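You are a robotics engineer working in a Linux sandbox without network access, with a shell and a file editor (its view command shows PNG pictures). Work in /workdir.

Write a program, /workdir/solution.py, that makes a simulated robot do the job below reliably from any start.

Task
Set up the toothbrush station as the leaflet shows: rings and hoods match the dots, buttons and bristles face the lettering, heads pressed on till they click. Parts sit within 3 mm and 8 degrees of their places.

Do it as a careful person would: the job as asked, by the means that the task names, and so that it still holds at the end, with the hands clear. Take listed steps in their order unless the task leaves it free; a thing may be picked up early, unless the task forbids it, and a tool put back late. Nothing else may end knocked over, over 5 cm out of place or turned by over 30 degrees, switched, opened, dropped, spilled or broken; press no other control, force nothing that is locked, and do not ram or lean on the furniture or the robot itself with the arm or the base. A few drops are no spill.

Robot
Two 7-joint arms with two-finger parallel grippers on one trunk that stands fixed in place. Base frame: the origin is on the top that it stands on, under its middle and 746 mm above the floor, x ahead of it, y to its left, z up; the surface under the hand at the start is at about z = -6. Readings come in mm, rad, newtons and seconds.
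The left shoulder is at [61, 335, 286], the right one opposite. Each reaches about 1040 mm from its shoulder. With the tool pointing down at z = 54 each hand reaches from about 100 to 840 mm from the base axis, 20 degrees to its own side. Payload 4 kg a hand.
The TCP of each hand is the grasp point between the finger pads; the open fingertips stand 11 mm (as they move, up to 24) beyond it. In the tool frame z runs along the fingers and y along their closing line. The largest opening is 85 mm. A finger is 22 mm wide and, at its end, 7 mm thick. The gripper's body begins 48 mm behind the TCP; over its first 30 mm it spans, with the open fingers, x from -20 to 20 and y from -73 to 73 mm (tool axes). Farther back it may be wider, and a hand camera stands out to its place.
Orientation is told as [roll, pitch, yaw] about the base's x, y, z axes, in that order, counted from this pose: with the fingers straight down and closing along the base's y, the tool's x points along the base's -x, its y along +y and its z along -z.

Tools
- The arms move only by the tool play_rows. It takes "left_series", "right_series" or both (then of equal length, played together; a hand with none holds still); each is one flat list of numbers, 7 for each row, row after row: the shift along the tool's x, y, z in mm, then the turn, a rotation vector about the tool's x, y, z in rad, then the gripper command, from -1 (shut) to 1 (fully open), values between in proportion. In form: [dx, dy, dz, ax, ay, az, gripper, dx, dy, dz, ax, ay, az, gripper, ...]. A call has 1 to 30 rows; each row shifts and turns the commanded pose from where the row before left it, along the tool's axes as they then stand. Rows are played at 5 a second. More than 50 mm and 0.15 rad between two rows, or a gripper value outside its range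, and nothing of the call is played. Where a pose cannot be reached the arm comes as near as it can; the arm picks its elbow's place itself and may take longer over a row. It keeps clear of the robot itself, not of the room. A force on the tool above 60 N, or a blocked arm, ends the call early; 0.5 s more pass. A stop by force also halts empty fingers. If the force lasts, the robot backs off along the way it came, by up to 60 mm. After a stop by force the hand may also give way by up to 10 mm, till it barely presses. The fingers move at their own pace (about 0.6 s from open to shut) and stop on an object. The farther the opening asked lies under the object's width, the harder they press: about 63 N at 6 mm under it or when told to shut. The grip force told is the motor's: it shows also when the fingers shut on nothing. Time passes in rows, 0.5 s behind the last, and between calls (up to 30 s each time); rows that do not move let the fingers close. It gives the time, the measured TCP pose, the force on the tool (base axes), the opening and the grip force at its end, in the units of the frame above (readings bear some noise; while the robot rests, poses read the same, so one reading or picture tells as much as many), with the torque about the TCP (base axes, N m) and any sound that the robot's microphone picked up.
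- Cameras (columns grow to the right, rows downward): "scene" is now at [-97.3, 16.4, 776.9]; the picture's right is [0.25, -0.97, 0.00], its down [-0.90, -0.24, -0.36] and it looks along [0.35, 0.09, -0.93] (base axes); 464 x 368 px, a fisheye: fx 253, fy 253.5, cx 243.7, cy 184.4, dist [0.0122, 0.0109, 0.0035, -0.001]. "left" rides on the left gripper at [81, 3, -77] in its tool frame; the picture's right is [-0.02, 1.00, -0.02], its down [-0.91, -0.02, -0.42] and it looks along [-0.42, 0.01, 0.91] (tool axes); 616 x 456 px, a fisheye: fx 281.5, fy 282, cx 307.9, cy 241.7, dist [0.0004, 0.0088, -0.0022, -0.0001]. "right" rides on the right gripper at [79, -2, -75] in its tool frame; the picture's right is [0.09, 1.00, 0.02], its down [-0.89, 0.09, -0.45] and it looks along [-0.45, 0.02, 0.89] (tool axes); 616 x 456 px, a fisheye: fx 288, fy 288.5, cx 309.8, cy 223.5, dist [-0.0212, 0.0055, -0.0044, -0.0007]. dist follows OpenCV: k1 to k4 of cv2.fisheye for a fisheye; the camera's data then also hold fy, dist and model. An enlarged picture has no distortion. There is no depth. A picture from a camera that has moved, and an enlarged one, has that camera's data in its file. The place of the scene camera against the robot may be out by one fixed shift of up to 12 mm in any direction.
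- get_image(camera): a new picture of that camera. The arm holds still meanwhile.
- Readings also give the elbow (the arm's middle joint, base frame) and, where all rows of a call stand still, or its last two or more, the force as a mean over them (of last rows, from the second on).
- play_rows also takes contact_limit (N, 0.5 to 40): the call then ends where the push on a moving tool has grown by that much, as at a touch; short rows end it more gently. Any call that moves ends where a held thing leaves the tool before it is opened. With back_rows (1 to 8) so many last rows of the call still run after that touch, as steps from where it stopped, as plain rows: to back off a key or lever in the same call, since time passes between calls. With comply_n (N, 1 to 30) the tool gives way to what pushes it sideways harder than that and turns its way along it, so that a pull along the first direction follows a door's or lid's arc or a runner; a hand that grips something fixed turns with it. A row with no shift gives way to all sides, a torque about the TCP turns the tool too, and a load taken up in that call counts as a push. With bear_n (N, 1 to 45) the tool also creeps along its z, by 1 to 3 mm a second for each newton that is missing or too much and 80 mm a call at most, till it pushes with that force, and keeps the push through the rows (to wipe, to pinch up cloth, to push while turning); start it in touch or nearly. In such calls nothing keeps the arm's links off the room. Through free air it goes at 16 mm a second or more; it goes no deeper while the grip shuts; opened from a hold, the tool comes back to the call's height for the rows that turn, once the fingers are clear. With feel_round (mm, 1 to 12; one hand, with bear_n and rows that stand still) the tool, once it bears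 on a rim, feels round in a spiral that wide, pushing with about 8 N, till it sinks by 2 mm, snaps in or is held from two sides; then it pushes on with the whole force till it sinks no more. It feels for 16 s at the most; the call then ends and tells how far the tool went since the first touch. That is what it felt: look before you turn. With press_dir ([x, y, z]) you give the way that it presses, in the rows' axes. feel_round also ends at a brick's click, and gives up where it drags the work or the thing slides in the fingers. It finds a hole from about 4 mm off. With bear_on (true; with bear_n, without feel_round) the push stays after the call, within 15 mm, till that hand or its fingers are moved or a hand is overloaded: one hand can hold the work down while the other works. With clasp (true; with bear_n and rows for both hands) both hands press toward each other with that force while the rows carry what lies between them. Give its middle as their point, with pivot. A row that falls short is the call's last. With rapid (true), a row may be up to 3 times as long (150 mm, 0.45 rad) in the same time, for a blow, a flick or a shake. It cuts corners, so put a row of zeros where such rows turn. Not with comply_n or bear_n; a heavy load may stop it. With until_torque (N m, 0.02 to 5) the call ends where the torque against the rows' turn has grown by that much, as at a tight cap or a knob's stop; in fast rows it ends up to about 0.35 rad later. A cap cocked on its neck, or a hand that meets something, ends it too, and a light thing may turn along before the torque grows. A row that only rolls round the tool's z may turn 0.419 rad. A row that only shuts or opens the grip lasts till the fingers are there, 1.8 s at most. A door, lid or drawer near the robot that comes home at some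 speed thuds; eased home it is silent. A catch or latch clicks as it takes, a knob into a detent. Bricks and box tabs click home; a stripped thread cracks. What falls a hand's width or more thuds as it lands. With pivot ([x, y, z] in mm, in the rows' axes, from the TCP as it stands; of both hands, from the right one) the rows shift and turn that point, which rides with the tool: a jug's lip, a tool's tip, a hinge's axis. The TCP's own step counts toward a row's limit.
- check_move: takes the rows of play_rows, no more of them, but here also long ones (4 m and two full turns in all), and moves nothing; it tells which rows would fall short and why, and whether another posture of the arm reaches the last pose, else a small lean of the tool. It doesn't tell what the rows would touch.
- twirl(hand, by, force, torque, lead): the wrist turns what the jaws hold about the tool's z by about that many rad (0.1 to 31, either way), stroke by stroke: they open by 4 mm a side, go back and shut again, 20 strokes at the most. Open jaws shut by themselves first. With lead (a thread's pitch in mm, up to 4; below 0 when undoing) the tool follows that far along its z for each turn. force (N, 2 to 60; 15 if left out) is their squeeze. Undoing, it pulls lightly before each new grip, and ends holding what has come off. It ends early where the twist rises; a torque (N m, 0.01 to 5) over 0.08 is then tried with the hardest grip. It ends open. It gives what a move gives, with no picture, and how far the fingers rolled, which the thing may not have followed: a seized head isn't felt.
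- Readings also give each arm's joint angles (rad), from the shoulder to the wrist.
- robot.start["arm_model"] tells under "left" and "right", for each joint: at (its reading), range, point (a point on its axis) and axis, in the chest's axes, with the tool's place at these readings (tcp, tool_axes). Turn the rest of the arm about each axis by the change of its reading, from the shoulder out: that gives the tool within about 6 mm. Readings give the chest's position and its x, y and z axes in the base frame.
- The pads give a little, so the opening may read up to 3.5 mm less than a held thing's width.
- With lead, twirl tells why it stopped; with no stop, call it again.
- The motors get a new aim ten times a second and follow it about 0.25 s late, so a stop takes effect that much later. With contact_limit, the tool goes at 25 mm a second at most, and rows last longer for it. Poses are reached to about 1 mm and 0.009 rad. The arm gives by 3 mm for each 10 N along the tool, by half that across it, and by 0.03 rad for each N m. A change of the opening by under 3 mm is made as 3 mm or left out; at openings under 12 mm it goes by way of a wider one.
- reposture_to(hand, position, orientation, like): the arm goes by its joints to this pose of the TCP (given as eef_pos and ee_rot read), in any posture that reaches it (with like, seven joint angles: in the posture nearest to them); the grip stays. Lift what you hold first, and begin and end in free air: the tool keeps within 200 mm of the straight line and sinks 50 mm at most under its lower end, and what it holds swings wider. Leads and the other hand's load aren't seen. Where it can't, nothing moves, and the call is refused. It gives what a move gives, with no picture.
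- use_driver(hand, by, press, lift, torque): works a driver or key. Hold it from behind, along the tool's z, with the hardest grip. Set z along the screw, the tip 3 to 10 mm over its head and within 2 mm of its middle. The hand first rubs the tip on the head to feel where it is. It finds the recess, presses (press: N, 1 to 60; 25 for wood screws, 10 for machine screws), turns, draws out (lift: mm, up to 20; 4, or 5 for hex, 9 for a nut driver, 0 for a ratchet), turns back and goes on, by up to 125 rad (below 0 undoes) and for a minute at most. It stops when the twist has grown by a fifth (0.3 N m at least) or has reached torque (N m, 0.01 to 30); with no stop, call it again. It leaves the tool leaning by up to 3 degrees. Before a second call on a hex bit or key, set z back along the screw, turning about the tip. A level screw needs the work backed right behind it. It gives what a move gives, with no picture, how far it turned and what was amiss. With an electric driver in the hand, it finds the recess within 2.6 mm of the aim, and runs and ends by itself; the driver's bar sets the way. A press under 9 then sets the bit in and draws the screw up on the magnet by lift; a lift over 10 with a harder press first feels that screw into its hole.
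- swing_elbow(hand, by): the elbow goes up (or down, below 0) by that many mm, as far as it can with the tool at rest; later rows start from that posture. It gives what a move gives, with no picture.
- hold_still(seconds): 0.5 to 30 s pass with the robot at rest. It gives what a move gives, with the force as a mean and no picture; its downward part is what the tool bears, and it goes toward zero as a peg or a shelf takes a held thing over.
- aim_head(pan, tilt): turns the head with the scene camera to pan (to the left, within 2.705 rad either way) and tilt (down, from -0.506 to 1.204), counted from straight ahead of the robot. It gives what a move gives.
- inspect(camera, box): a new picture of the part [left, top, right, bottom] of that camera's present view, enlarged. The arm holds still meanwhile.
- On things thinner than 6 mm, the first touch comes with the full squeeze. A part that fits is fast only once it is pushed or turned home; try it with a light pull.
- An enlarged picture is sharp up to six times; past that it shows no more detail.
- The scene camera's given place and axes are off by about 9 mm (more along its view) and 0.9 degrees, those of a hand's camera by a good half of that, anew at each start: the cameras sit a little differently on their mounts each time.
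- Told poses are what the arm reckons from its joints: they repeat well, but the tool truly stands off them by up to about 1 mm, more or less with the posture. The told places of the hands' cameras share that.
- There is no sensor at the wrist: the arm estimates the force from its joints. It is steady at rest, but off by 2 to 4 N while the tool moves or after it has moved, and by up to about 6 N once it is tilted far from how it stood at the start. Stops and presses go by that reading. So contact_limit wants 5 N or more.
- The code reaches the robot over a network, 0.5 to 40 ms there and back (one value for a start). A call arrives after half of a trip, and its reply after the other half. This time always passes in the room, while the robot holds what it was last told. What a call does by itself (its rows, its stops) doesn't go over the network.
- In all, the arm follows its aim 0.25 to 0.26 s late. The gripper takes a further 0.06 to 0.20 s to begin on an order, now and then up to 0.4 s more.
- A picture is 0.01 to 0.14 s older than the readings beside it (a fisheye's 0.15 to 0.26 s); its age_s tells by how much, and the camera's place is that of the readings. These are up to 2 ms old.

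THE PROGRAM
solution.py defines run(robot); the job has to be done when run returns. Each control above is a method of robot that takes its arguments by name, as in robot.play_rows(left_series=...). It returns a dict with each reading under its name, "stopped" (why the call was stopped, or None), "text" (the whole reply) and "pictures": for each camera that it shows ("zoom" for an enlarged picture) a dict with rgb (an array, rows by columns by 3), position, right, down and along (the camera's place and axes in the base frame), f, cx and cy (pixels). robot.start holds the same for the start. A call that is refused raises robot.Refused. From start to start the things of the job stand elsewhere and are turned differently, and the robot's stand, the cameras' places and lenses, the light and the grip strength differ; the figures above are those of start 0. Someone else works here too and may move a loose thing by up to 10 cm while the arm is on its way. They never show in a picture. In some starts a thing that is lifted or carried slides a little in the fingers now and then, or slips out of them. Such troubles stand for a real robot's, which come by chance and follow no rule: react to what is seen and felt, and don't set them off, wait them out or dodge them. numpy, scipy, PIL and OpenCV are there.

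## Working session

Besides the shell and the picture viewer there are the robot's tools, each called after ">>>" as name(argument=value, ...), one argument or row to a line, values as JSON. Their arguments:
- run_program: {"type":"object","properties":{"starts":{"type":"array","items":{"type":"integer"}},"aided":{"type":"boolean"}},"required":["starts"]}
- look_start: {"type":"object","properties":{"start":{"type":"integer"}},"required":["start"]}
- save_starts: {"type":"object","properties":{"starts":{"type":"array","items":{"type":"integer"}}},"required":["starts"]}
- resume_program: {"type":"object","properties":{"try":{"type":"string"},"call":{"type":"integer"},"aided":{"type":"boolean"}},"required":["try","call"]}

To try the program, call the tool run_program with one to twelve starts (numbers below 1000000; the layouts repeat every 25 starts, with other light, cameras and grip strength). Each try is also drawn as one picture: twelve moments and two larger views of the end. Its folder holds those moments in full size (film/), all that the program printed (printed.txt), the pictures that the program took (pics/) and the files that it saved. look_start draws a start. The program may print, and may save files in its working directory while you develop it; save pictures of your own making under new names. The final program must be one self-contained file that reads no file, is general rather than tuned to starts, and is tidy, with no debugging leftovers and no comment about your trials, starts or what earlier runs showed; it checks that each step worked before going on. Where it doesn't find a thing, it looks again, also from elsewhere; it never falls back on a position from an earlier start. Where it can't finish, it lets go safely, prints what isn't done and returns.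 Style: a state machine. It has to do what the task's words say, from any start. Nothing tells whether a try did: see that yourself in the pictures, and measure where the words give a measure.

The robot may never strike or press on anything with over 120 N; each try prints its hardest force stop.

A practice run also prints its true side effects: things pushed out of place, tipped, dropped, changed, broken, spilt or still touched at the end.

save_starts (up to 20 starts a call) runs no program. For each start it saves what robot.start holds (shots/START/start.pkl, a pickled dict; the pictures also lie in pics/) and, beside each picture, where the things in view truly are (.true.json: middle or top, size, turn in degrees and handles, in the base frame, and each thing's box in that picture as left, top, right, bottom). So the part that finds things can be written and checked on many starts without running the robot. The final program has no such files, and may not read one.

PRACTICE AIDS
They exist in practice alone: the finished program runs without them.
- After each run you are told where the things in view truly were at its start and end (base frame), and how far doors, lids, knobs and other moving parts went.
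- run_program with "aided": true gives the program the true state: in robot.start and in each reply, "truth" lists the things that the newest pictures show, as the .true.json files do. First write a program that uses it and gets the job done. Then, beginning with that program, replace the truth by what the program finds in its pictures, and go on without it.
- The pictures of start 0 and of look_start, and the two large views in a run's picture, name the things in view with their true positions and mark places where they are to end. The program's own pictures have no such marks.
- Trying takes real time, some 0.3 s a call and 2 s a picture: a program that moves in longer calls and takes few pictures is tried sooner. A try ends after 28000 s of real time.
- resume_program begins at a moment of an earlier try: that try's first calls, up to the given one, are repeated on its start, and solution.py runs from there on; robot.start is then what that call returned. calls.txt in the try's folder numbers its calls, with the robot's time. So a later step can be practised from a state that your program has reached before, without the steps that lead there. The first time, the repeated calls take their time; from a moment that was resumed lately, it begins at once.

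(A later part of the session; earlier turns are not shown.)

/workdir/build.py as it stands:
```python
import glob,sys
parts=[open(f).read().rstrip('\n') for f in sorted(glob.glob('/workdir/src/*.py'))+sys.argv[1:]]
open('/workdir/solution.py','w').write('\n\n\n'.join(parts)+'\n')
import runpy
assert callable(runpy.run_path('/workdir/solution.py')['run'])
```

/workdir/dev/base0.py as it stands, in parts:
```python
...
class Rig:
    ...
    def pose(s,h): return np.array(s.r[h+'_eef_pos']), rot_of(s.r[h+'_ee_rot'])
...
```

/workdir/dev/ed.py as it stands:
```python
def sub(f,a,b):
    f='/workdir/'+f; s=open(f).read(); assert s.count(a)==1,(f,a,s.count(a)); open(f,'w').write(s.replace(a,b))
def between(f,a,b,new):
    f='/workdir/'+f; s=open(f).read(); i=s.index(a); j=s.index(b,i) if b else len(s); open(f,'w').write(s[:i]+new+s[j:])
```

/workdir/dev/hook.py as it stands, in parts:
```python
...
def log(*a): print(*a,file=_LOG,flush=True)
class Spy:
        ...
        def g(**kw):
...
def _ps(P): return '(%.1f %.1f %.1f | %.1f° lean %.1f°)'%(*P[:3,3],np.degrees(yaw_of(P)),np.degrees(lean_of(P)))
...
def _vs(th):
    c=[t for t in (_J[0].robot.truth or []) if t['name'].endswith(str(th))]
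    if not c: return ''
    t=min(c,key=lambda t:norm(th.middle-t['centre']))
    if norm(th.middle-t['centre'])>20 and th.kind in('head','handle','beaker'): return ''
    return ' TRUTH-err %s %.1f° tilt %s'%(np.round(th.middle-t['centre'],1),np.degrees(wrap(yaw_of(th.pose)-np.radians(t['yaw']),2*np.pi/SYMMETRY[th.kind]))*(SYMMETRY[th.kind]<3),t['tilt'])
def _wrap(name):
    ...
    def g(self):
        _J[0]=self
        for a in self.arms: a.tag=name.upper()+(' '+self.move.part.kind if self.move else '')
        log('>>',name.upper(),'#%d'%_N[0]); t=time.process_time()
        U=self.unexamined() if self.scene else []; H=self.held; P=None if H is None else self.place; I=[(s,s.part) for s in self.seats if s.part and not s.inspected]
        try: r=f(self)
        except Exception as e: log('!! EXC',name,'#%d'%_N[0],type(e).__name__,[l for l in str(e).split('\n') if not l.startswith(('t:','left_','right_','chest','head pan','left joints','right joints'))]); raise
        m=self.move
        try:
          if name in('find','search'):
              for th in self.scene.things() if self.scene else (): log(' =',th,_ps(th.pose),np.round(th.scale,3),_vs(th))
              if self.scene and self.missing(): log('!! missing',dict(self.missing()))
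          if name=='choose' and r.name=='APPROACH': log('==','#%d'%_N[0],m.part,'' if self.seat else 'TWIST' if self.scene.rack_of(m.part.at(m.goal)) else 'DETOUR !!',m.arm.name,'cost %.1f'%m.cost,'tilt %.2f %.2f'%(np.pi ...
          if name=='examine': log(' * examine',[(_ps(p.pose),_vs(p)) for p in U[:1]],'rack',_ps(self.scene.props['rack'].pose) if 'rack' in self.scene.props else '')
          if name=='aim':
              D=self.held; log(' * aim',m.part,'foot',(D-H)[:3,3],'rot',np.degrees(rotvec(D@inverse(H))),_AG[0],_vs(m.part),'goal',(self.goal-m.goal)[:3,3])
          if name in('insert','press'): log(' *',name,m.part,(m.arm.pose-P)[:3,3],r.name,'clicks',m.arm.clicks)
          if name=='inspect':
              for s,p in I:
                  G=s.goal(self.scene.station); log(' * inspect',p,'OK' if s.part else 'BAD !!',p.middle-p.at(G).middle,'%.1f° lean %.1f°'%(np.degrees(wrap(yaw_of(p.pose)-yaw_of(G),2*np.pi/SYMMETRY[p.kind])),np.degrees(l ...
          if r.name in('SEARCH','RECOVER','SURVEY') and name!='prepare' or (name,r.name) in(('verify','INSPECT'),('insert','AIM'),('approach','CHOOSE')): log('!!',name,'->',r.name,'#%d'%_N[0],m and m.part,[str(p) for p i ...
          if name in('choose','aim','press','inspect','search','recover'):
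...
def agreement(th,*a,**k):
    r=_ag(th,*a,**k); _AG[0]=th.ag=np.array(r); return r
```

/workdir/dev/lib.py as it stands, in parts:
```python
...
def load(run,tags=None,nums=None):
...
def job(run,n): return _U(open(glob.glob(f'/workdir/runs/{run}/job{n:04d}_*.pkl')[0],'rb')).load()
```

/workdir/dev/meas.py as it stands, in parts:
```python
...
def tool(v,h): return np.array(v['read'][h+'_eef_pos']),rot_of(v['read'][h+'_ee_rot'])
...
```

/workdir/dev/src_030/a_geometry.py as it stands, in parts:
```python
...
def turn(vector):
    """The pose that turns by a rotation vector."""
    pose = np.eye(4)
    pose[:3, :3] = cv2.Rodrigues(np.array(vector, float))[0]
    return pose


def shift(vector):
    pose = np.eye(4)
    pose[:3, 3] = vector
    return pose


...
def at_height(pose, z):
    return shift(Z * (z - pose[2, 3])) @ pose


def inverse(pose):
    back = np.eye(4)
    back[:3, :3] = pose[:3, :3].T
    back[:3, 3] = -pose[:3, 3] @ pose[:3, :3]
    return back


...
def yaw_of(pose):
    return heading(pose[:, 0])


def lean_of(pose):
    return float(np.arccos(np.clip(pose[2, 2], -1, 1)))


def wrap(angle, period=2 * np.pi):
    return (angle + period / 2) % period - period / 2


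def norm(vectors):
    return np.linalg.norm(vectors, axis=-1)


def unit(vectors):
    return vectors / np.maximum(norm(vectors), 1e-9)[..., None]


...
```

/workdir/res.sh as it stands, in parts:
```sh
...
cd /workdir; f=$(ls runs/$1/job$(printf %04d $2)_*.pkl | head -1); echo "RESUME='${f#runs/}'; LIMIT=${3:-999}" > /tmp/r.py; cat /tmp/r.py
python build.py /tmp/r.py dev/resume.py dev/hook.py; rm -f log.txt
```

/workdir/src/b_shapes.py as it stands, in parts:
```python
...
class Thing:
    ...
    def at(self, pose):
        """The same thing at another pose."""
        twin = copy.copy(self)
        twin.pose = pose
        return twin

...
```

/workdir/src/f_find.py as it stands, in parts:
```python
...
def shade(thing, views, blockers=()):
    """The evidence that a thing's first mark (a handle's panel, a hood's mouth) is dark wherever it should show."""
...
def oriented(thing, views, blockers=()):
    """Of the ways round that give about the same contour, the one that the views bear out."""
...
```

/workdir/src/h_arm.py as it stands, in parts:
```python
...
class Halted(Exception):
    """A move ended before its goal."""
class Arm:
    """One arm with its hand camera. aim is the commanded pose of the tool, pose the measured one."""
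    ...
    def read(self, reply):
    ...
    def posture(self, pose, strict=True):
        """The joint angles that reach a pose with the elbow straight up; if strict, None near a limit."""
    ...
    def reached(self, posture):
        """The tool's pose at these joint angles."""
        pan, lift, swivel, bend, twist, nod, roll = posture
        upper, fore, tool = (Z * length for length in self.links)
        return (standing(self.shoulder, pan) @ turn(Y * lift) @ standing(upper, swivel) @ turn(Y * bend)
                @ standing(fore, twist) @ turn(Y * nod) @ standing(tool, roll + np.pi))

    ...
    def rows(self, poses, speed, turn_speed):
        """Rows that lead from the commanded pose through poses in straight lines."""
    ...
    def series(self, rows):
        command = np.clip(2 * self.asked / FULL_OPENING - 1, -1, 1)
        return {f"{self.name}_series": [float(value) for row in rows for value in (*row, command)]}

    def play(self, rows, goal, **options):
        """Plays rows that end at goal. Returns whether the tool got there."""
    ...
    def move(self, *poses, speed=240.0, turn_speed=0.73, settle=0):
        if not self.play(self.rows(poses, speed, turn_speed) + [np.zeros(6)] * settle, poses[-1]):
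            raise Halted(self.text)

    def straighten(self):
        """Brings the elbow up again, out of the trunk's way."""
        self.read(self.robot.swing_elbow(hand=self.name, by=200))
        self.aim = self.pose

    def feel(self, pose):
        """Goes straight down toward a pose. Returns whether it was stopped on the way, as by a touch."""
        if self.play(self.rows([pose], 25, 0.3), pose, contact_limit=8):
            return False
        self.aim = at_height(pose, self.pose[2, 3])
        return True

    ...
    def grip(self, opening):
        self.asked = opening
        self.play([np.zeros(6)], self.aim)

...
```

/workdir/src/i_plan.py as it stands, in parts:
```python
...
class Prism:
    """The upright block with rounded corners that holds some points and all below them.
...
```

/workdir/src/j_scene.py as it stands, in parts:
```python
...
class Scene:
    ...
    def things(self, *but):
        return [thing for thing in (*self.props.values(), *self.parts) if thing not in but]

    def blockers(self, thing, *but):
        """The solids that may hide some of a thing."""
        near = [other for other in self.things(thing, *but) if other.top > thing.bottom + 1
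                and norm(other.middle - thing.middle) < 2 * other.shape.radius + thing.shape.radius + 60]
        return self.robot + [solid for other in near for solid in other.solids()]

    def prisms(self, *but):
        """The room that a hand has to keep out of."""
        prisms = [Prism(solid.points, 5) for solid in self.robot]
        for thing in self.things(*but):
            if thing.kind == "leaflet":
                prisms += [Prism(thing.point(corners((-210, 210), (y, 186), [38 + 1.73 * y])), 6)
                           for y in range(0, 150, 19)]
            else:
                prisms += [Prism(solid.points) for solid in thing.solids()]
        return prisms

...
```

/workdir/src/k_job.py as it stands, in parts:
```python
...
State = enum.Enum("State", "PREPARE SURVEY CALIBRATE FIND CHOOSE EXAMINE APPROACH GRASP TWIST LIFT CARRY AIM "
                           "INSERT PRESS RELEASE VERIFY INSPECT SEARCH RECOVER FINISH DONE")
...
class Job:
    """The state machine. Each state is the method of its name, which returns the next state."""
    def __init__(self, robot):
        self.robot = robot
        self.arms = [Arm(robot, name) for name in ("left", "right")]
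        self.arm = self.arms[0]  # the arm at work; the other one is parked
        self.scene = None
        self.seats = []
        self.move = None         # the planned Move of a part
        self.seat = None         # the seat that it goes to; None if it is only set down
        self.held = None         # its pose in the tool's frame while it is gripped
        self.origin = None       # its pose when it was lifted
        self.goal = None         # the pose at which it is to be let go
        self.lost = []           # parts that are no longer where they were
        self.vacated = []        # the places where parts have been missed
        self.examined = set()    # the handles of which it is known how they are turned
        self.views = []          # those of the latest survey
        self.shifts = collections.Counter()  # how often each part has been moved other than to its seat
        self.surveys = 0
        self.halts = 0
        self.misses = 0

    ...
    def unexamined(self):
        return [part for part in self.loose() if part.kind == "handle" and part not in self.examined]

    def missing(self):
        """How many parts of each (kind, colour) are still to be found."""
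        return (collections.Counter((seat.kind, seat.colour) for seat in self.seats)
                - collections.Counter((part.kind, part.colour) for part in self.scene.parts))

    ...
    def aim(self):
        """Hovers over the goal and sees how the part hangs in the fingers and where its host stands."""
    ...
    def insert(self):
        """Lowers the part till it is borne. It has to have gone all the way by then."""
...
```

```bash
cd /workdir && python - <<'E'
import sys; sys.path.insert(0,'dev')
from ed import *
between('src/h_arm.py','    def straighten(self):','    def feel','''    def back_off(self):
        """Takes the hand away from the mast or the arm's own column, and brings the elbow up again."""
        away = min(((self.aim[:3, 3] - post) * (1, 1, 0) for post in (self.shoulder, X * -40)), key=norm)
        goal = shift(20 * (unit(away) + Z)) @ self.aim
        self.play(self.rows([goal], 150, 0.3), goal)
        with contextlib.suppress(self.robot.Refused):
            self.read(self.robot.swing_elbow(hand=self.name, by=200))

''')
sub('src/k_job.py','''        arm = self.arm
        if not self.scene:
            return State.SURVEY''','''        arm = self.arm
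        if "the robot's body" in arm.text:
            arm.back_off()
        if not self.scene:
            return State.SURVEY''')
sub('src/j_scene.py','Prism(solid.points, 5) for solid in self.robot','Prism(solid.points, 12) for solid in self.robot')
sub('dev/hook.py','''          if name in('find','search'):
              for th in self.scene.things() if self.scene else (): log(' =',th,_ps(th.pose),np.round(th.scale,3),_vs(th))
              if self.scene and self.missing(): log('!! missing',dict(self.missing()))''','''          if name in('find','search'):
              for th in self.scene.things() if self.scene else ():
                  if th not in K: log(' =' if self.surveys==1 and name=='find' else '!! found' if th in self.scene.parts else ' =',th,_ps(th.pose),np.round(th.scale,3) if th not in self.scene.parts else '',_vs(th))
              for kind,colour in self.missing() if self.scene else ():
                  log('!! missing',kind,colour,[(t['centre'],t['tilt']) for t in self.robot.truth or [] if t['name'].endswith((colour+' ' if colour else '')+kind) and all(norm(p.middle-t['centre'])>10 for p in self.scene.parts)])''')
sub('dev/hook.py','''        U=self.unexamined() if self.scene else [];''','''        K=self.scene.things() if self.scene else []; U=self.unexamined() if self.scene else [];''')
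E
cat > dev/drop.py <<'E'
_D=dict(rng=None,t=None,n=collections.Counter())
DROP=globals().get('DROP',dict(timer=0.5,tray=0.5,beaker=0.3,handle=0.2,ring=0.3,head=0.3,hood=0.35))
_grasp0=Job.grasp
def _grasp(self):
    if _D['rng'] is None: _D['rng']=np.random.default_rng(int(abs(sum(self.robot.start['left_eef_pos']))*10)+globals().get('SEED',0))
    r=_grasp0(self); g=_D['rng']; k=self.move.part.kind; _D['t']=None
    if r is State.LIFT and self.seat and self.seat.tries==1 and g.random()<DROP.get(k,0): _D['t']=g.uniform(0,6.5)
    return r
Job.grasp=_grasp
_play0=Arm.play
def _dplay(self,rows,goal,**o):
    if _D['t'] is not None and self.tag.split()[0] in('CARRY','AIM'):
        k=int(_D['t']/0.2)
        if k<len(rows) or self.tag.startswith('AIM'):
            _D['t']=None; k=min(k,len(rows)-1); asked=self.asked; rows=list(rows)+[np.zeros(6)]*4
            while k>24: self.robot.play_rows(**self.series(rows[:20])); rows=rows[20:]; k-=20
            a=self.series(rows[:max(k-2,0)]); self.asked=self.opening+7; b=self.series(rows[max(k-2,0):k+3]); self.asked=asked
            self.read(self.robot.play_rows(**{n:a[n]+b[n] for n in a})); self.aim=self.pose; raise Halted('FORCED DROP %s'%self.pose[:3,3].round())
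        _D['t']-=0.2*len(rows)
    return _play0(self,rows,goal,**o)
Arm.play=_dplay
_swing0=Arm.swing
def _dswing(self,pose,*a):
    if _D['t'] is not None and self.tag.split()[0]=='CARRY' and not a:
        f=_D['t']/3.5; _D['t']-=3.5
        if f<1:
            _D['t']=None; q=self.joints*(1-f)+f*self.posture(pose,strict=False); asked=self.asked
            _swing0(self,at_height(self.reached(q),pose[2,3]),q); self.grip(self.opening+7); self.asked=asked; raise Halted('FORCED DROP %s'%self.pose[:3,3].round())
    return _swing0(self,pose,*a)
Arm.swing=_dswing
E
python build.py dev/drop.py dev/hook.py; rm -f log.txt; cd dev; python - <<'E'
from lib import *
run='031_start27'; n=653
j=job(run,n); p=j.move.part
V=load(run,['APPROACH'],range(n,n+9))[:2]; B=j.scene.blockers(p)
t=time.time(); o=oriented(p,V,B); print(np.degrees(yaw_of(o.pose)),agreement(o,V,B),time.time()-t)
E
```

```text
Traceback (most recent call last):
  File "<stdin>", line 5, in <module>
  File "/workdir/src/f_find.py", line 135, in oriented
    return max(options, key=lambda option: shade(option, views, blockers) + 4 * agreement(option, views, blockers)[0]
  File "/workdir/src/f_find.py", line 135, in <lambda>
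    return max(options, key=lambda option: shade(option, views, blockers) + 4 * agreement(option, views, blockers)[0]
                                           ~~~~~^^^^^^^^^^^^^^^^^^^^^^^^^
  File "/workdir/src/f_find.py", line 100, in shade
    curve, facing = thing.shape.marks[0]
                    ~~~~~~~~~~~~~~~~~^^^
IndexError: list index out of range
```

```bash
cd /workdir && python - <<'E'
import sys; sys.path.insert(0,'dev')
from ed import *
sub('src/f_find.py','''    return max(options, key=lambda option: shade(option, views, blockers) + 4 * agreement(option, views, blockers)[0]
               + 0.1 * (option is options[0]))''','''    return max(options, key=lambda option: 4 * agreement(option, views, blockers)[0] + 0.1 * (option is options[0])
               + (shade(option, views, blockers) if thing.shape.marks else 0))''')
E
python build.py dev/drop.py dev/hook.py; rm -f log.txt; cd dev; cat > t21.py <<'E'
from lib import *
import re
for run in sys.argv[1:]:
  L=open(f'/workdir/runs/{run}/log.txt').read()
  for n in re.findall(r'== #(\d+) head ',L):
    n=int(n); j=job(run,n); p=j.move.part
    if lean_of(p.pose)>0.3: continue
    V=load(run,['APPROACH'],range(n,n+14))[:2]; B=j.scene.blockers(p)
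    c=shift((0,-4.6,0)); q=p.at(p.pose@c@turn(Z*np.pi)@inverse(c)); t=time.time()
    print(run,n,[(round(np.degrees(wrap(yaw_of(o.pose)-yaw_of(p.pose)))),round(agreement(o,V,B)[0],2).item()) for o in (oriented(p,V,B),oriented(q,V,B))],round(time.time()-t,1))
E
python t21.py 031_start27 031_start30 030_start25
```

```text
Traceback (most recent call last):
  File "/workdir/dev/t21.py", line 10, in <module>
    print(run,n,[(round(np.degrees(wrap(yaw_of(o.pose)-yaw_of(p.pose)))),round(agreement(o,V,B)[0],2).item()) for o in (oriented(p,V,B),oriented(q,V,B))],round(time.time()-t,1))
                                                                         ^^^^^^^^^^^^^^^^^^^^^^^^^^^^^^^^^
AttributeError: 'float' object has no attribute 'item'
```

```bash
cd /workdir/dev; sed -i 's/round(agreement(o,V,B)\[0\],2).item()/round(float(agreement(o,V,B)[0]),2)/' t21.py; python t21.py 031_start27 031_start30 030_start25
```

```text
031_start27 560 [(0, 0.0), (180, 0.0)] 0.0
031_start27 593 [(2, 0.85), (2, 0.85)] 0.6
031_start27 623 [(1, 0.85), (1, 0.85)] 0.6
031_start27 653 [(-174, 0.8), (-174, 0.8)] 0.5
031_start27 1125 [(174, 0.88), (-15, 0.83)] 0.7
031_start27 1152 [(-153, 0.88), (-3, 0.66)] 0.6
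031_start30 570 [(0, 0.84), (0, 0.84)] 0.5
031_start30 603 [(1, 0.87), (1, 0.86)] 0.5
031_start30 636 [(2, 0.94), (2, 0.94)] 0.5
031_start30 668 [(-1, 0.91), (-1, 0.91)] 0.5
030_start25 536 [(0, 0.0), (-180, 0.0)] 0.0
030_start25 563 [(0, 0.82), (0, 0.82)] 0.5
030_start25 590 [(1, 0.9), (1, 0.9)] 0.6
030_start25 606 [(1, 0.9), (1, 0.9)] 0.5
030_start25 630 [(-2, 0.78), (-2, 0.78)] 0.6
```

>>> run_program(
  starts=[25,26,27,28,29,31,32,34],
  aided=true,
)

```text
start 25: the program ran to its end; ended at 2376 s after 1321 calls; force stops 0; side effects: none; picture: runs/034_start25/film.png
truly, at the start (base frame, mm): toothbrush handle middle [209.0, 358.0, 83.0], turned -160.0 degrees; red ring middle [340.0, -335.0, 9.0], turned -38.0 degrees; red hood middle [236.0, -459.0, 9.0], turned 20.0 degrees; toothbrush handle middle [197.0, 301.0, 83.0], turned -134.0 degrees; yellow ring middle [325.0, -243.0, -1.0], turned -124.0 degrees; yellow hood middle [392.0, -116.0, 9.0], turned -3.0 degrees; toothbrush handle middle [185.0, 245.0, 83.0], turned 80.0 degrees; green ring middle [553.0, -370.0, -1.0], turned 92.0 degrees; green hood middle [377.0, -485.0, 19.0], turned 141.0 degrees; toothbrush handle middle [173.0, 189.0, 83.0], turned 46.0 degrees; blue ring middle [174.0, -69.0, -1.0], turned -101.0 degrees; blue hood middle [148.0, -384.0, 9.0], turned 66.0 degrees; rinsing beaker middle [390.0, 494.0, 35.0], turned 147.0 degrees; rinsing beaker middle [364.0, 268.0, 35.0], turned -56.0 degrees; floss tray middle [20.0, -139.0, 12.0], turned 104.0 degrees; sand timer middle [437.0, 9.0, 31.0], turned -126.0 degrees
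truly, at the end (base frame, mm): toothbrush handle middle [487.0, -236.0, 97.0], turned -28.0 degrees; red ring middle [340.0, -335.0, 9.0], turned -38.0 degrees; red hood middle [236.0, -459.0, 9.0], turned 20.0 degrees; toothbrush handle middle [578.0, -228.0, 76.0], turned 41.0 degrees; yellow ring middle [325.0, -243.0, -1.0], turned -124.0 degrees; yellow hood middle [392.0, -116.0, 9.0], turned -3.0 degrees; toothbrush handle middle [322.0, -37.0, 90.0], turned -94.0 degrees; green ring middle [322.0, -38.0, 143.0], turned 162.0 degrees; green hood middle [316.0, -37.0, 217.0], turned -93.0 degrees; toothbrush handle middle [320.0, -89.0, 90.0], turned -94.0 degrees; blue ring middle [281.0, -105.0, 34.0], turned -108.0 degrees; blue hood middle [148.0, -384.0, 9.0], turned 66.0 degrees; rinsing beaker middle [303.0, 128.0, 47.0], turned 85.0 degrees; rinsing beaker middle [288.0, -148.0, 47.0], turned -105.0 degrees; floss tray middle [20.0, -139.0, 12.0], turned 104.0 degrees; sand timer middle [252.0, -82.0, 44.0], turned -114.0 degrees
Not in place: tray, handle, handle, blue ring, yellow ring, red ring, head, head, head, blue hood, yellow hood, red hood

start 26: the program ran to its end; ended at 1516 s after 874 calls; force stops 1, the hardest at 60 N; side effects: none; picture: runs/034_start26/film.png
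truly, at the start (base frame, mm): toothbrush handle middle [320.0, 260.0, 85.0], turned 82.0 degrees; red ring middle [362.0, -560.0, 2.0], turned -165.0 degrees; red hood middle [388.0, -364.0, 12.0], turned 164.0 degrees; toothbrush handle middle [312.0, 204.0, 85.0], turned 28.0 degrees; yellow hood middle [151.0, -524.0, 23.0], turned -131.0 degrees; toothbrush handle middle [305.0, 148.0, 85.0], turned -5.0 degrees; green ring middle [56.0, -476.0, 2.0], turned 131.0 degrees; green hood middle [389.0, -228.0, 12.0], turned -145.0 degrees; toothbrush handle middle [297.0, 92.0, 85.0], turned 82.0 degrees; blue ring middle [394.0, -425.0, 2.0], turned -150.0 degrees; blue hood middle [199.0, -358.0, 12.0], turned 49.0 degrees; rinsing beaker middle [437.0, 271.0, 37.0], turned -148.0 degrees; rinsing beaker middle [390.0, 73.0, 37.0], turned -105.0 degrees; floss tray middle [409.0, -485.0, 15.0], turned -158.0 degrees; sand timer middle [411.0, 176.0, 34.0], turned -159.0 degrees; brush head middle [277.0, -417.0, 47.0], turned -78.0 degrees
truly, at the end (base frame, mm): toothbrush handle middle [317.0, -85.0, 91.0], turned -98.0 degrees; red ring middle [317.0, -85.0, 143.0], turned -82.0 degrees; red hood middle [313.0, -84.0, 215.0], turned 82.0 degrees; toothbrush handle middle [301.0, -184.0, 91.0], turned -99.0 degrees; yellow ring middle [183.0, -266.0, 2.0], turned -8.0 degrees; yellow hood middle [151.0, -524.0, 23.0], turned -131.0 degrees; toothbrush handle middle [308.0, -134.0, 91.0], turned -99.0 degrees; green ring middle [301.0, -184.0, 143.0], turned -28.0 degrees; green hood middle [298.0, -183.0, 214.0], turned -99.0 degrees; toothbrush handle middle [294.0, -233.0, 91.0], turned -99.0 degrees; blue ring middle [295.0, -233.0, 143.0], turned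 -155.0 degrees; blue hood middle [290.0, -233.0, 214.0], turned 82.0 degrees; rinsing beaker middle [298.0, -22.0, 49.0], turned 174.0 degrees; rinsing beaker middle [257.0, -290.0, 49.0], turned -128.0 degrees; floss tray middle [245.0, -121.0, 37.0], turned -99.0 degrees; sand timer middle [230.0, -221.0, 46.0], turned 160.0 degrees
Not in place: tray, yellow ring, head, yellow hood

start 27: the program ran to its end; ended at 2582 s after 1553 calls; force stops 1, the hardest at 61 N; side effects: tb rack tipped; picture: runs/034_start27/film.png
truly, at the start (base frame, mm): toothbrush handle middle [305.0, 289.0, 74.0], turned 81.0 degrees; red ring middle [331.0, -489.0, -6.0], turned -156.0 degrees; red hood middle [203.0, -540.0, 4.0], turned 17.0 degrees; toothbrush handle middle [294.0, 236.0, 74.0], turned 137.0 degrees; yellow ring middle [411.0, -443.0, -6.0], turned 136.0 degrees; yellow hood middle [74.0, -473.0, 4.0], turned -148.0 degrees; toothbrush handle middle [282.0, 183.0, 74.0], turned -90.0 degrees; green ring middle [194.0, -445.0, 4.0], turned 46.0 degrees; green hood middle [188.0, -486.0, 14.0], turned 91.0 degrees; toothbrush handle middle [271.0, 130.0, 74.0], turned -153.0 degrees; blue ring middle [361.0, -181.0, -6.0], turned -76.0 degrees; blue hood middle [355.0, -272.0, 4.0], turned -108.0 degrees; rinsing beaker middle [431.0, 212.0, 28.0], turned 45.0 degrees; rinsing beaker middle [402.0, 94.0, 28.0], turned 86.0 degrees; floss tray middle [334.0, -403.0, 7.0], turned -109.0 degrees; sand timer middle [115.0, 122.0, 25.0], turned 36.0 degrees
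truly, at the end (base frame, mm): toothbrush handle middle [424.0, -492.0, 26.0], turned 103.0 degrees; red ring middle [300.0, -479.0, -6.0], turned -152.0 degrees; red hood middle [203.0, -540.0, 4.0], turned 17.0 degrees; toothbrush handle middle [293.0, -392.0, 25.0], turned 75.0 degrees; yellow ring middle [454.0, -435.0, -6.0], turned 140.0 degrees; yellow hood middle [74.0, -473.0, 4.0], turned -148.0 degrees; toothbrush handle middle [314.0, -488.0, 41.0], turned -32.0 degrees; green ring middle [194.0, -445.0, 4.0], turned 46.0 degrees; green hood middle [181.0, -487.0, 14.0], turned 91.0 degrees; toothbrush handle middle [260.0, -495.0, 28.0], turned -116.0 degrees; blue ring middle [466.0, -204.0, -6.0], turned -123.0 degrees; blue hood middle [343.0, -249.0, 4.0], turned 69.0 degrees; rinsing beaker middle [295.0, 42.0, 40.0], turned -143.0 degrees; rinsing beaker middle [407.0, -315.0, 14.0], turned 76.0 degrees; floss tray middle [437.0, -404.0, 6.0], turned -118.0 degrees; sand timer middle [198.0, 84.0, 2.0], turned 113.0 degrees
Not in place: timer, tray, beaker, handle, handle, handle, handle, blue ring, green ring, yellow ring, red ring, head, head, head, head, blue hood, green hood, yellow hood, red hood

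start 28: the program ran to its end; ended at 2272 s after 1420 calls; force stops 0; side effects: none; picture: runs/034_start28/film.png
truly, at the start (base frame, mm): toothbrush handle middle [270.0, 347.0, 78.0], turned 2.0 degrees; red ring middle [385.0, -374.0, 2.0], turned -33.0 degrees; red hood middle [125.0, -417.0, 11.0], turned -162.0 degrees; toothbrush handle middle [261.0, 296.0, 78.0], turned -14.0 degrees; yellow ring middle [405.0, -512.0, 2.0], turned -131.0 degrees; yellow hood middle [241.0, -332.0, 21.0], turned -86.0 degrees; toothbrush handle middle [252.0, 244.0, 78.0], turned -177.0 degrees; green ring middle [515.0, -394.0, 2.0], turned 11.0 degrees; green hood middle [108.0, -139.0, 11.0], turned 119.0 degrees; toothbrush handle middle [242.0, 193.0, 78.0], turned -19.0 degrees; blue ring middle [323.0, -556.0, 2.0], turned 160.0 degrees; blue hood middle [377.0, -324.0, 11.0], turned -83.0 degrees; rinsing beaker middle [103.0, 224.0, 34.0], turned 131.0 degrees; rinsing beaker middle [351.0, 235.0, 34.0], turned -23.0 degrees; floss tray middle [11.0, -199.0, 14.0], turned -109.0 degrees; sand timer middle [456.0, 294.0, 31.0], turned -102.0 degrees
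truly, at the end (base frame, mm): toothbrush handle middle [299.0, -39.0, 84.0], turned -100.0 degrees; red ring middle [307.0, 7.0, 132.0], turned 51.0 degrees; red hood middle [304.0, 8.0, 198.0], turned -95.0 degrees; toothbrush handle middle [307.0, 6.0, 84.0], turned -95.0 degrees; yellow ring middle [299.0, -39.0, 132.0], turned -52.0 degrees; yellow hood middle [295.0, -38.0, 198.0], turned -99.0 degrees; toothbrush handle middle [293.0, -85.0, 84.0], turned -98.0 degrees; green ring middle [293.0, -84.0, 132.0], turned 66.0 degrees; green hood middle [289.0, -85.0, 198.0], turned 81.0 degrees; toothbrush handle middle [285.0, -130.0, 84.0], turned -99.0 degrees; blue ring middle [285.0, -130.0, 132.0], turned -110.0 degrees; blue hood middle [281.0, -129.0, 198.0], turned 81.0 degrees; rinsing beaker middle [291.0, 67.0, 45.0], turned -103.0 degrees; rinsing beaker middle [250.0, -181.0, 45.0], turned -78.0 degrees; floss tray middle [7.0, -198.0, 14.0], turned -111.0 degrees; sand timer middle [219.0, -141.0, 40.0], turned 177.0 degrees
Not in place: timer, tray

start 29: the program ran to its end; ended at 2061 s after 1577 calls; force stops 0; side effects: none; picture: runs/034_start29/film.png
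truly, at the start (base frame, mm): toothbrush handle middle [98.0, 222.0, 77.0], turned 8.0 degrees; red ring middle [336.0, -242.0, 9.0], turned -92.0 degrees; red hood middle [238.0, -189.0, 9.0], turned 84.0 degrees; toothbrush handle middle [106.0, 169.0, 77.0], turned 79.0 degrees; yellow ring middle [551.0, -448.0, -1.0], turned 106.0 degrees; yellow hood middle [291.0, -500.0, 9.0], turned 144.0 degrees; toothbrush handle middle [115.0, 116.0, 77.0], turned 109.0 degrees; green ring middle [605.0, -335.0, -1.0], turned -129.0 degrees; green hood middle [204.0, -11.0, 9.0], turned -19.0 degrees; toothbrush handle middle [123.0, 63.0, 78.0], turned -49.0 degrees; blue ring middle [200.0, -365.0, -1.0], turned 138.0 degrees; blue hood middle [385.0, -507.0, 9.0], turned 37.0 degrees; rinsing beaker middle [205.0, 350.0, 32.0], turned -82.0 degrees; rinsing beaker middle [298.0, 319.0, 32.0], turned 3.0 degrees; floss tray middle [508.0, -284.0, 11.0], turned -12.0 degrees; sand timer middle [418.0, -61.0, 29.0], turned -75.0 degrees
truly, at the end (base frame, mm): toothbrush handle middle [323.0, 44.0, 83.0], turned -79.0 degrees; red ring middle [323.0, 44.0, 133.0], turned -37.0 degrees; red hood middle [319.0, 43.0, 200.0], turned 101.0 degrees; toothbrush handle middle [332.0, -3.0, 83.0], turned -80.0 degrees; yellow ring middle [332.0, -3.0, 133.0], turned -167.0 degrees; yellow hood middle [327.0, -4.0, 200.0], turned -80.0 degrees; toothbrush handle middle [339.0, -50.0, 83.0], turned -80.0 degrees; green ring middle [339.0, -50.0, 133.0], turned -61.0 degrees; green hood middle [335.0, -52.0, 201.0], turned -79.0 degrees; toothbrush handle middle [349.0, -97.0, 83.0], turned -80.0 degrees; blue ring middle [349.0, -97.0, 133.0], turned 58.0 degrees; blue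 hood middle [345.0, -97.0, 201.0], turned 102.0 degrees; rinsing beaker middle [205.0, 350.0, 32.0], turned -82.0 degrees; rinsing beaker middle [286.0, 96.0, 44.0], turned -168.0 degrees; floss tray middle [270.0, -10.0, 22.0], turned 100.0 degrees; sand timer middle [322.0, -165.0, 41.0], turned 147.0 degrees
Not in place: timer, beaker

start 31: the program ran to its end; ended at 2312 s after 1523 calls; force stops 0; side effects: none; picture: runs/034_start31/film.png
truly, at the start (base frame, mm): toothbrush handle middle [221.0, 325.0, 82.0], turned -79.0 degrees; red hood middle [126.0, -112.0, 14.0], turned 24.0 degrees; toothbrush handle middle [202.0, 275.0, 82.0], turned -103.0 degrees; yellow ring middle [370.0, -305.0, 4.0], turned 172.0 degrees; yellow hood middle [124.0, -232.0, 14.0], turned 63.0 degrees; toothbrush handle middle [182.0, 226.0, 82.0], turned -119.0 degrees; green ring middle [104.0, -60.0, 4.0], turned 80.0 degrees; green hood middle [236.0, -517.0, 14.0], turned -2.0 degrees; toothbrush handle middle [163.0, 176.0, 82.0], turned 12.0 degrees; blue ring middle [151.0, -278.0, 14.0], turned 43.0 degrees; blue hood middle [326.0, -388.0, 14.0], turned 70.0 degrees; rinsing beaker middle [387.0, 133.0, 37.0], turned -67.0 degrees; rinsing beaker middle [482.0, 333.0, 37.0], turned -174.0 degrees; floss tray middle [386.0, -81.0, 16.0], turned 95.0 degrees; sand timer middle [393.0, 218.0, 34.0], turned -68.0 degrees; brush head middle [265.0, -328.0, 47.0], turned -80.0 degrees
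truly, at the end (base frame, mm): toothbrush handle middle [309.0, -49.0, 88.0], turned -99.0 degrees; red ring middle [316.0, -3.0, 137.0], turned 142.0 degrees; red hood middle [312.0, -3.0, 204.0], turned -99.0 degrees; toothbrush handle middle [316.0, -3.0, 88.0], turned -99.0 degrees; yellow ring middle [309.0, -49.0, 137.0], turned -137.0 degrees; yellow hood middle [305.0, -49.0, 204.0], turned -99.0 degrees; toothbrush handle middle [302.0, -96.0, 88.0], turned -98.0 degrees; green ring middle [302.0, -95.0, 137.0], turned 116.0 degrees; green hood middle [502.0, -255.0, 14.0], turned -26.0 degrees; toothbrush handle middle [293.0, -142.0, 88.0], turned -99.0 degrees; blue ring middle [293.0, -142.0, 137.0], turned -26.0 degrees; blue hood middle [151.0, 80.0, 9.0], turned -150.0 degrees; rinsing beaker middle [301.0, 58.0, 48.0], turned 125.0 degrees; rinsing beaker middle [258.0, -195.0, 48.0], turned 117.0 degrees; floss tray middle [249.0, -35.0, 27.0], turned 80.0 degrees; sand timer middle [233.0, -130.0, 45.0], turned -123.0 degrees
Not in place: blue hood, green hood

start 32: the program ran to its end; ended at 2534 s after 1602 calls; force stops 0; side effects: none; picture: runs/034_start32/film.png
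truly, at the start (base frame, mm): toothbrush handle middle [207.0, 356.0, 77.0], turned -80.0 degrees; red ring middle [168.0, -504.0, -3.0], turned 94.0 degrees; red hood middle [486.0, -283.0, 7.0], turned -158.0 degrees; toothbrush handle middle [198.0, 302.0, 77.0], turned 130.0 degrees; yellow ring middle [364.0, -180.0, -3.0], turned 23.0 degrees; yellow hood middle [414.0, -296.0, 7.0], turned -5.0 degrees; toothbrush handle middle [190.0, 248.0, 77.0], turned 108.0 degrees; green ring middle [319.0, -581.0, -3.0], turned -65.0 degrees; green hood middle [473.0, -433.0, 7.0], turned -84.0 degrees; toothbrush handle middle [181.0, 194.0, 77.0], turned -114.0 degrees; blue ring middle [253.0, -509.0, -3.0], turned 107.0 degrees; blue hood middle [170.0, -377.0, 7.0], turned -11.0 degrees; rinsing beaker middle [342.0, 362.0, 31.0], turned -20.0 degrees; rinsing beaker middle [385.0, 283.0, 31.0], turned -42.0 degrees; floss tray middle [55.0, -156.0, 9.0], turned 32.0 degrees; sand timer middle [40.0, 124.0, 28.0], turned 94.0 degrees
truly, at the end (base frame, mm): toothbrush handle middle [269.0, 24.0, 83.0], turned -88.0 degrees; red ring middle [269.0, 24.0, 133.0], turned -143.0 degrees; red hood middle [265.0, 24.0, 203.0], turned -88.0 degrees; toothbrush handle middle [271.0, -23.0, 83.0], turned -89.0 degrees; yellow ring middle [272.0, -23.0, 133.0], turned 23.0 degrees; yellow hood middle [267.0, -24.0, 203.0], turned 91.0 degrees; toothbrush handle middle [272.0, -73.0, 83.0], turned -88.0 degrees; green ring middle [272.0, -73.0, 133.0], turned -125.0 degrees; green hood middle [268.0, -72.0, 203.0], turned 92.0 degrees; toothbrush handle middle [275.0, -122.0, 83.0], turned -88.0 degrees; blue ring middle [275.0, -122.0, 133.0], turned -104.0 degrees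; blue hood middle [271.0, -121.0, 203.0], turned 92.0 degrees; rinsing beaker middle [249.0, -180.0, 42.0], turned -88.0 degrees; rinsing beaker middle [241.0, 82.0, 42.0], turned 126.0 degrees; floss tray middle [91.0, -135.0, 8.0], turned -1.0 degrees; sand timer middle [223.0, -147.0, 37.0], turned -20.0 degrees
Not in place: timer, tray

start 34: the program ran to its end; ended at 3761 s after 2364 calls; force stops 0; side effects: none; picture: runs/034_start34/film.png
truly, at the start (base frame, mm): toothbrush handle middle [217.0, 455.0, 78.0], turned -91.0 degrees; red ring middle [219.0, -255.0, -5.0], turned 44.0 degrees; red hood middle [261.0, -434.0, 15.0], turned -108.0 degrees; toothbrush handle middle [231.0, 400.0, 78.0], turned 76.0 degrees; yellow ring middle [207.0, -67.0, -5.0], turned -39.0 degrees; yellow hood middle [403.0, -425.0, 15.0], turned 171.0 degrees; toothbrush handle middle [244.0, 345.0, 78.0], turned -85.0 degrees; green ring middle [100.0, -223.0, -5.0], turned -64.0 degrees; green hood middle [155.0, -103.0, 6.0], turned -166.0 degrees; toothbrush handle middle [257.0, 290.0, 78.0], turned 6.0 degrees; blue ring middle [401.0, 49.0, -5.0], turned 167.0 degrees; blue hood middle [464.0, -401.0, 6.0], turned 40.0 degrees; rinsing beaker middle [384.0, 377.0, 30.0], turned -9.0 degrees; rinsing beaker middle [381.0, 302.0, 30.0], turned 152.0 degrees; floss tray middle [583.0, -283.0, 8.0], turned 145.0 degrees; sand timer middle [167.0, -4.0, 27.0], turned 154.0 degrees
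truly, at the end (base frame, mm): toothbrush handle middle [329.0, 82.0, 84.0], turned -86.0 degrees; red ring middle [328.0, 82.0, 137.0], turned 63.0 degrees; red hood middle [324.0, 82.0, 208.0], turned -87.0 degrees; toothbrush handle middle [336.0, -20.0, 84.0], turned -87.0 degrees; yellow ring middle [207.0, -67.0, -5.0], turned -39.0 degrees; yellow hood middle [403.0, -425.0, 15.0], turned 171.0 degrees; toothbrush handle middle [338.0, -69.0, 84.0], turned -92.0 degrees; green ring middle [303.0, -75.0, 30.0], turned -140.0 degrees; green hood middle [155.0, -103.0, 6.0], turned -166.0 degrees; toothbrush handle middle [407.0, -104.0, 28.0], turned 4.0 degrees; blue ring middle [337.0, -69.0, 137.0], turned -177.0 degrees; blue hood middle [334.0, -69.0, 208.0], turned 93.0 degrees; rinsing beaker middle [297.0, 139.0, 43.0], turned -56.0 degrees; rinsing beaker middle [313.0, -132.0, 43.0], turned 138.0 degrees; floss tray middle [267.0, 32.0, 20.0], turned -87.0 degrees; sand timer middle [273.0, -71.0, 39.0], turned 127.0 degrees
Not in place: handle, green ring, yellow ring, head, head, green hood, yellow hood
```

```bash
cd /workdir; cat > rep.py <<'E'
import sys,re,glob
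for d in sorted(glob.glob('/workdir/runs/%s*'%sys.argv[1])):
    print('##',d[14:]); out=[]
    for l in open(d+'/log.txt'):
        l=l.rstrip()
        if '!!' not in l and not l.startswith('wall') and 'REFUSED' not in l and 'Error' not in l: continue
        l=re.sub(r'(\d)\.\d*',r'\1',l.replace('!! ','').replace(' !!','')); l=re.sub(r' +',' ',l)
        l=re.sub(r"EXC (\w+) (#\d+) Halted \['FORCED DROP (.*)'\]",r'DROP\2\3',l)
        l=re.sub(r"EXC (\w+) (#\d+) Halted .*left the tool.*",r'SLIP \1\2',l)
        l=re.sub(r"EXC (\w+) (#\d+) Halted .*out of reach.*?\(row \d+: ([^;]*);.*",r'REACH \1\2 \3',l)
        l=re.sub(r' TRUTH-err \[ ?-?[01] -?[01] -?[01] ?\] \S+ tilt',' t',l).replace('TRUTH-err','ERR')
        l=re.sub(r'== (#\d+) (.*) DETOUR (\w)\w+ cost (\d+).*',r'DET\1 \2 \3\4',l)
        l=re.sub(r'(\w+) -> (\w+) (#\d+).*',r'\1>\2\3',l).replace('° lean ','/').replace('°','')
        l=re.sub(r'\* inspect (.*) BAD (\[.*?\] \S+) .*',r'BAD \1\2',l)
        if l.startswith('recover>SEARCH'): continue
        k=re.sub(r'#\d+','',l)
        if out and out[-1][0]==k: out[-1][2]+=1
        elif 'missing' in l and any(o[0]==k for o in out) or '>SURVEY' in l and any('>SURVEY' in o[0] for o in out[-3:]): pass
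        else: out.append([k,l.strip(),1])
    s='; '.join(l[:130]+('x%d'%n)*(n>1) for k,l,n in out)
    print(re.sub(r'; (DROP|SLIP)',r'\n\1',s)[:int(sys.argv[2]) if len(sys.argv)>2 else 2500])
E
python rep.py 034 1700
```

```text
## 034_start25
insert>AIM#599x5; REFUSED reposture_to it found no way there; nothing moved; approach>SEARCH#671; found handle (623 43 8 | -170/90); approach>SEARCH#702; missing handle None [([487, -236, 97], 8), ([578, -229, 76], 47)]; search>SURVEY#715; found handle (91 -663 10 | 88/90); approach>SEARCH#812; found handle (297 -392 8 | -161/90); DET#857 handle r30; approach>SEARCH#861; search>SURVEY#877; REACH survey#910 the arm would meet the robot's body; found handle (-54 597 10 | -3/90); DET#1004 handle l32; approach>SEARCH#1008; search>SURVEY#1019; REACH survey#1052 the arm would meet the robot's body; found handle (98 -661 10 | 86/90); approach>CHOOSE#1152; approach>SEARCH#1156
DROP#1184[ 282 -103 330]; found blue ring (291 -89 29 | 0/0) ERR [10 15 0] 0 tilt 0
DROP#1277[ 417 -219 217]; found green hood (427 -323 -5 | 5/0) t 0; wall 2142 cpu 506
## 034_start26
DROP#104[ 229 -221 130]
DROP#121[ 244 -120 100]; verify>INSPECT#125; BAD tray[ 1 13 0] -0/0; verify>INSPECT#140; BAD tray[-1 7 0 ] 2/0; BAD tray[ 1 -0 8] -9/1; grasp>SEARCH#171; found tray (245 -121 31 | 83/0) ERR [ 0 -0 11] 2 tilt 11; grasp>SEARCH#196; found tray (263 -123 46 | 81/87) ERR [ 1 -0 9] 0 tilt 11
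DROP#375[330 245 330]; found handle (241 220 10 | -153/90) t 90; DET#464 handle l25
DROP#548[ 295 -234 219]
DROP#585[ 123 -157 339]; found yellow ring (182 -266 -2 | 0/0) t 180
DROP#615[318 -84 215]; DET#696 head r23
DROP#764[ 395 -257 330]; found green hood (391 -258 -2 | 32/0) t 0; grasp>SEARCH#831; found blue hood (195 -355 -2 | 43/0) t 0; wall 1259 cpu 175
## 034_start27
DROP#106[ 221 -144 175]; verify>INSPECT#110; BAD timer[-0 0 21] 0/1; inspect>SEARCH#117; missing timer None [([202, 85, 2], 90)]; search>SURVEY#133; found timer (264 47 1 | -141/90) ERR [ 40 -10 -0] 0 tilt 90
SLIP carry#205; found tray (399 -407 -10 | 104/0) ERR [2 4 0] -0 tilt 90; approach>SEARCH#226; found tray (260 -356 4 | -96/87) ERR [-120 53 -1] -21 tilt 90; DET#242 handle l8; verify>SEARCH#273; missing handle None [([537, -45, 69], 41), ([456, -27, 88], 10), ([430, -57, 87], 42), ([349, -25, 109], 12)]; search>SURVEY#285; DET#344 head r9; verify>SEARCH#364; found head (373 -363 -2 | 13/86); search>SURVEY#380; DET#445 head r10; DET#463 head r9x2; approach>SEARCH#484; found yellow ring (449 -432 -10 | 0/0) t 0; search>SURVEY#500; DET#564 head r7; approach>SEARCH#569; found head (402 -331 -1 | 21/94); search>SURVEY#584; REACH survey#587 the arm would meet the robot's body; DET#589 blue hood r11; approach>SEARCH#594; found handle (511 -136 -4 | 163/0); found blue hood (340 -258 -10 | 40/0) t 0; DET#609 blue hood r7; verify>SEARCH#628; found blue hood (356 -436 -1 | 44/90) t 90; DET#643 blue hood r6; verify>SEARCH#662; found blue hood (354 -402 18 | 23/180) t 180
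DROP#690[ 235 -227 163]; found beaker (439 -323 12 | -127/87) t 87; insert>AIM#727x25
SLIP carry#963; found beaker (492 126 12 | -20/87) t 87; DET#979 beaker l25; grasp>SEARCH#986; found beaker (442 -325 12 | -131/87) t 87; DET#1004 beaker r26; insert>AIM#1041x5; approach>SEARCH#1166; missing handle None [([393, -224, 3], 90), ([228, -170, 107], 0), ([207, -254, 103], 34), ([160, -256, 108], 9)]; approach>SEARCH#1186x3; found handle (423 -152 2 | -23/90) t 90; found handle (226 -170 23 | 113/0) ERR [-1 -0 -5] -
## 034_start28
missing tray None [([11, -199, 14], 0)]
DROP#109[ 226 -118 123]; verify>INSPECT#113; BAD timer[-1 -1 -0] -0/0; inspect>SEARCH#119; missing timer None [([221, -142, 40], 90)]; search>SURVEY#134; found tray (9 -205 -2 | 70/0) ERR [-1 -6 -0] -0 tilt 0; grasp>SEARCH#206; found tray (15 -199 -2 | 71/0) ERR [ 2 0 -0] 0 tilt 0; search>SURVEY#213; grasp>SEARCH#288; found tray (13 -199 -2 | 70/0) t 0; grasp>SEARCH#368; found tray (11 -198 -2 | 70/0) t 0; search>SURVEY#378; grasp>SEARCH#451; found tray (11 -198 -2 | 70/0) t 0; grasp>SEARCH#541; found tray (10 -198 -2 | 69/0) ERR [ 2 -0 -0] -0 tilt 0; grasp>SEARCH#560; found tray (12 -198 -2 | 71/0) t 0; grasp>SEARCH#580; found tray (8 -198 -2 | 68/0) ERR [ 2 0 -0] 0 tilt 0; grasp>SEARCH#602; found tray (7 -198 -2 | 67/0) t 0; grasp>SEARCH#624; found tray (6 -197 -2 | 67/0) ERR [ 2 0 -0] -0 tilt 0; grasp>SEARCH#645; found tray (8 -198 -2 | 68/0) t 0; REFUSED reposture_to it found no way there; nothing moved
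SLIP carry#911; found handle (352 179 11 | -44/90) t 90; missing timer None [([219, -141, 40], 90)]; DET#979 handle l21; DET#1186 head r24
DROP#1323[ 288 -275 330]; found yellow hood (284 -274 7 | 90/0) t 0
DROP#1374[ 304 -371 330]; found red hood (475 -265 6 | 60/90) t 90; wall 1914 cpu 250
## 034_start29
DROP#106[ 288 -105 176]; verify>INSPECT#110; BAD timer[-0 2 20] -0/3; inspect>SEARCH#117; missing timer None [([322, -161, 41], 180)]; search>SURVEY#132
DROP#204[289 -19 232]; found tray (335 -54 27 | 79/0) t 0; insert>AIM#514x50
DROP#1297[334 -3 203]
DROP#1452[346 -98 261]
DROP#1489[ 312 -472 330]; found yellow hood (228 -477 5 | -40/89) t 90; missing timer None [([322, -165, 41], 180)]; DET#1526 yellow hood r27; wall 1940 cpu 197
## 034_start31
DROP#153[ 257 -195 172]; verify>INSPECT#157; BAD beaker[-0 0 -1] 0/1; inspect>SEARCH#166; found beaker (375 -93 20 | 60/87) t 87; DET#202 beaker r31; verify>INSPECT#243; BAD beaker[-2 -0 1] -0/0
DROP#442[259 125 330]; found handle (302 203 11 | -42/90) t 90; DET#506 handle l26; REFUSED reposture_to it found no way there; nothing moved
DROP#644[297 -25 337]; found red ring (206 -36 -1 | 0/0) t 180; DET#756 head r22
DROP#863[ 324 -387 331]; found blue hood (326 -379 7 | 60/90) t 90
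DROP#891[ 354 -214 216]; missing hood green [([502, -255, 14], 90)]; search>SURVEY#909
DROP#1002[230 -43 243]; found red hood (143 -98 7 | -151/89) t 90; DET#1083 blue hood r27; approach>CHOOSE#1110; DET#1110 blue hood r19; approach>SEARCH#1137; found blue hood (92 128 7 | 30/90) t 90; search>SURVEY#1149; DET#1213 blue hood r22; approach>CHOOSE#1238; DET#1238 blue hood r24; approach>CHOOSE#1245; DET#1245 blue hood r19; approach>CHOOSE#1269; DET#1269 red hood l23; approach>CHOOSE#1293; DET#1293 red hood l20; insert>AIM#1326x5; choose>SURVEY#1395x2; wall 2062 cpu 265
## 034_start32
DROP#106[ 215 -122 119]; verify>INSPECT#110; BAD timer[-1 -1 20] 0/2; inspect>SEARCH#116; missing timer None [([227, -149, 37], 90)]; search>SURVEY#132
DROP#206[ 112 -143 330]; found tray (105 -117 5 | 179/87) ERR [14 1 -1] 0 tilt 90
DROP#485[408 224 333]; found beaker (411 221 -8 | 0/0) t 0; insert>AIM#520x5
DROP#588[280 103 331]; found beaker (281 74 47 | -147/87) t 87; missing timer None [([223, -147, 37], 90)]; BAD handle[1 0 0] -8/0
SLIP carry#1012; found green ring (288 -246 -8 | 0/0) t 0; grasp>SEARCH#1079; found green ring (277 -250 -8 | 0/0) t 0; approach>SEARCH#1099; found head (368 -301 9 | -102/92); grasp>SEARCH#1126; found green ring (269 -250 -8 | 0/0) t 0; approach>SEARCH#1146; found timer (219 -175 36 | 52/90) ERR [-31 -7 -0] -0 tilt 90; missing head None []; DET#1162 timer r39; approach>SEARCH#1166; found head (342 -297 9 | -73/86); lift>RECOVER#1192; found green ring (237 -249 -8 | 0/0) t 0; approach>SEARCH#1243; found head (345 -381 1 | -77/0); approach>SEARCH#1291; found head (357 -419 1 | -81/0); DET#1337 head r39; DET#1385 head r43; approach>SEARCH#1391; found head (367 -294 10 | 131/94); DET#1406 head r38; DET#1425 head r27; insert>AIM#1540x5; wall 2163 cpu 304
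## 034_start34
approach>SEARCH#121; found tray (667 -322 -9 | 144/0) t 0
DROP#173[ 313 -132 122]
DROP#187[298 140 123]; REACH twist#236 joint 4 at its end (1 is at the shoulder)
DROP#333[335 -69 221]; verify>INSPECT#337; BAD handle[ 1 -3 8] -127/0; inspect>SEARCH#344; missing handle None [([409, -77, 30], 103)]; search>SURVEY#360; insert>AIM#443x4
DROP#547[332 29 330]; verify>INSPECT#551; BAD handle[-2 -0 20] 74/3; inspect>SEARCH#558; found handle (391 -1 4 | -151/90) t 90; found handle (323 22 38 | -10/90) t 90; DET#601 handle r36; REACH carry#656 joint 6 at its end (1 is at the shoulder)x2; insert>AIM#711x5
SLIP carry#783; found handle (434 -91 -9 | -127/0) t 0; insert>AIM#843x55
SLIP carry#1683; missing handle None [([407, -104, 28], 73)]; search>SURVEY#1700; DET#1760 handle l33; DET#1802 handle l20
DROP#1885[340 -70 210]
DROP#1901[338 -22 214]; verify>INSPECT#1905
DROP#1953[ 390 -246 330]; found head (390 -245 1 | -111/0); search>SURVEY#1970
DROP#2076[337 -20 262]; verify>INSPECT#2080; BAD head[-1 -0 15] 2/2; approach>SEARCH#2094; found green ring (303 -74 25 | 0/0) t 0; search>SURVEY#2110
DROP#2184[331 82 262]; verify>INSPECT#2188; BAD head[ 0 -1 -0] 0/0; inspect>SEARCH#2196; missing head None []; search>SURVEY#2212; wall 3079 cpu 539
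```

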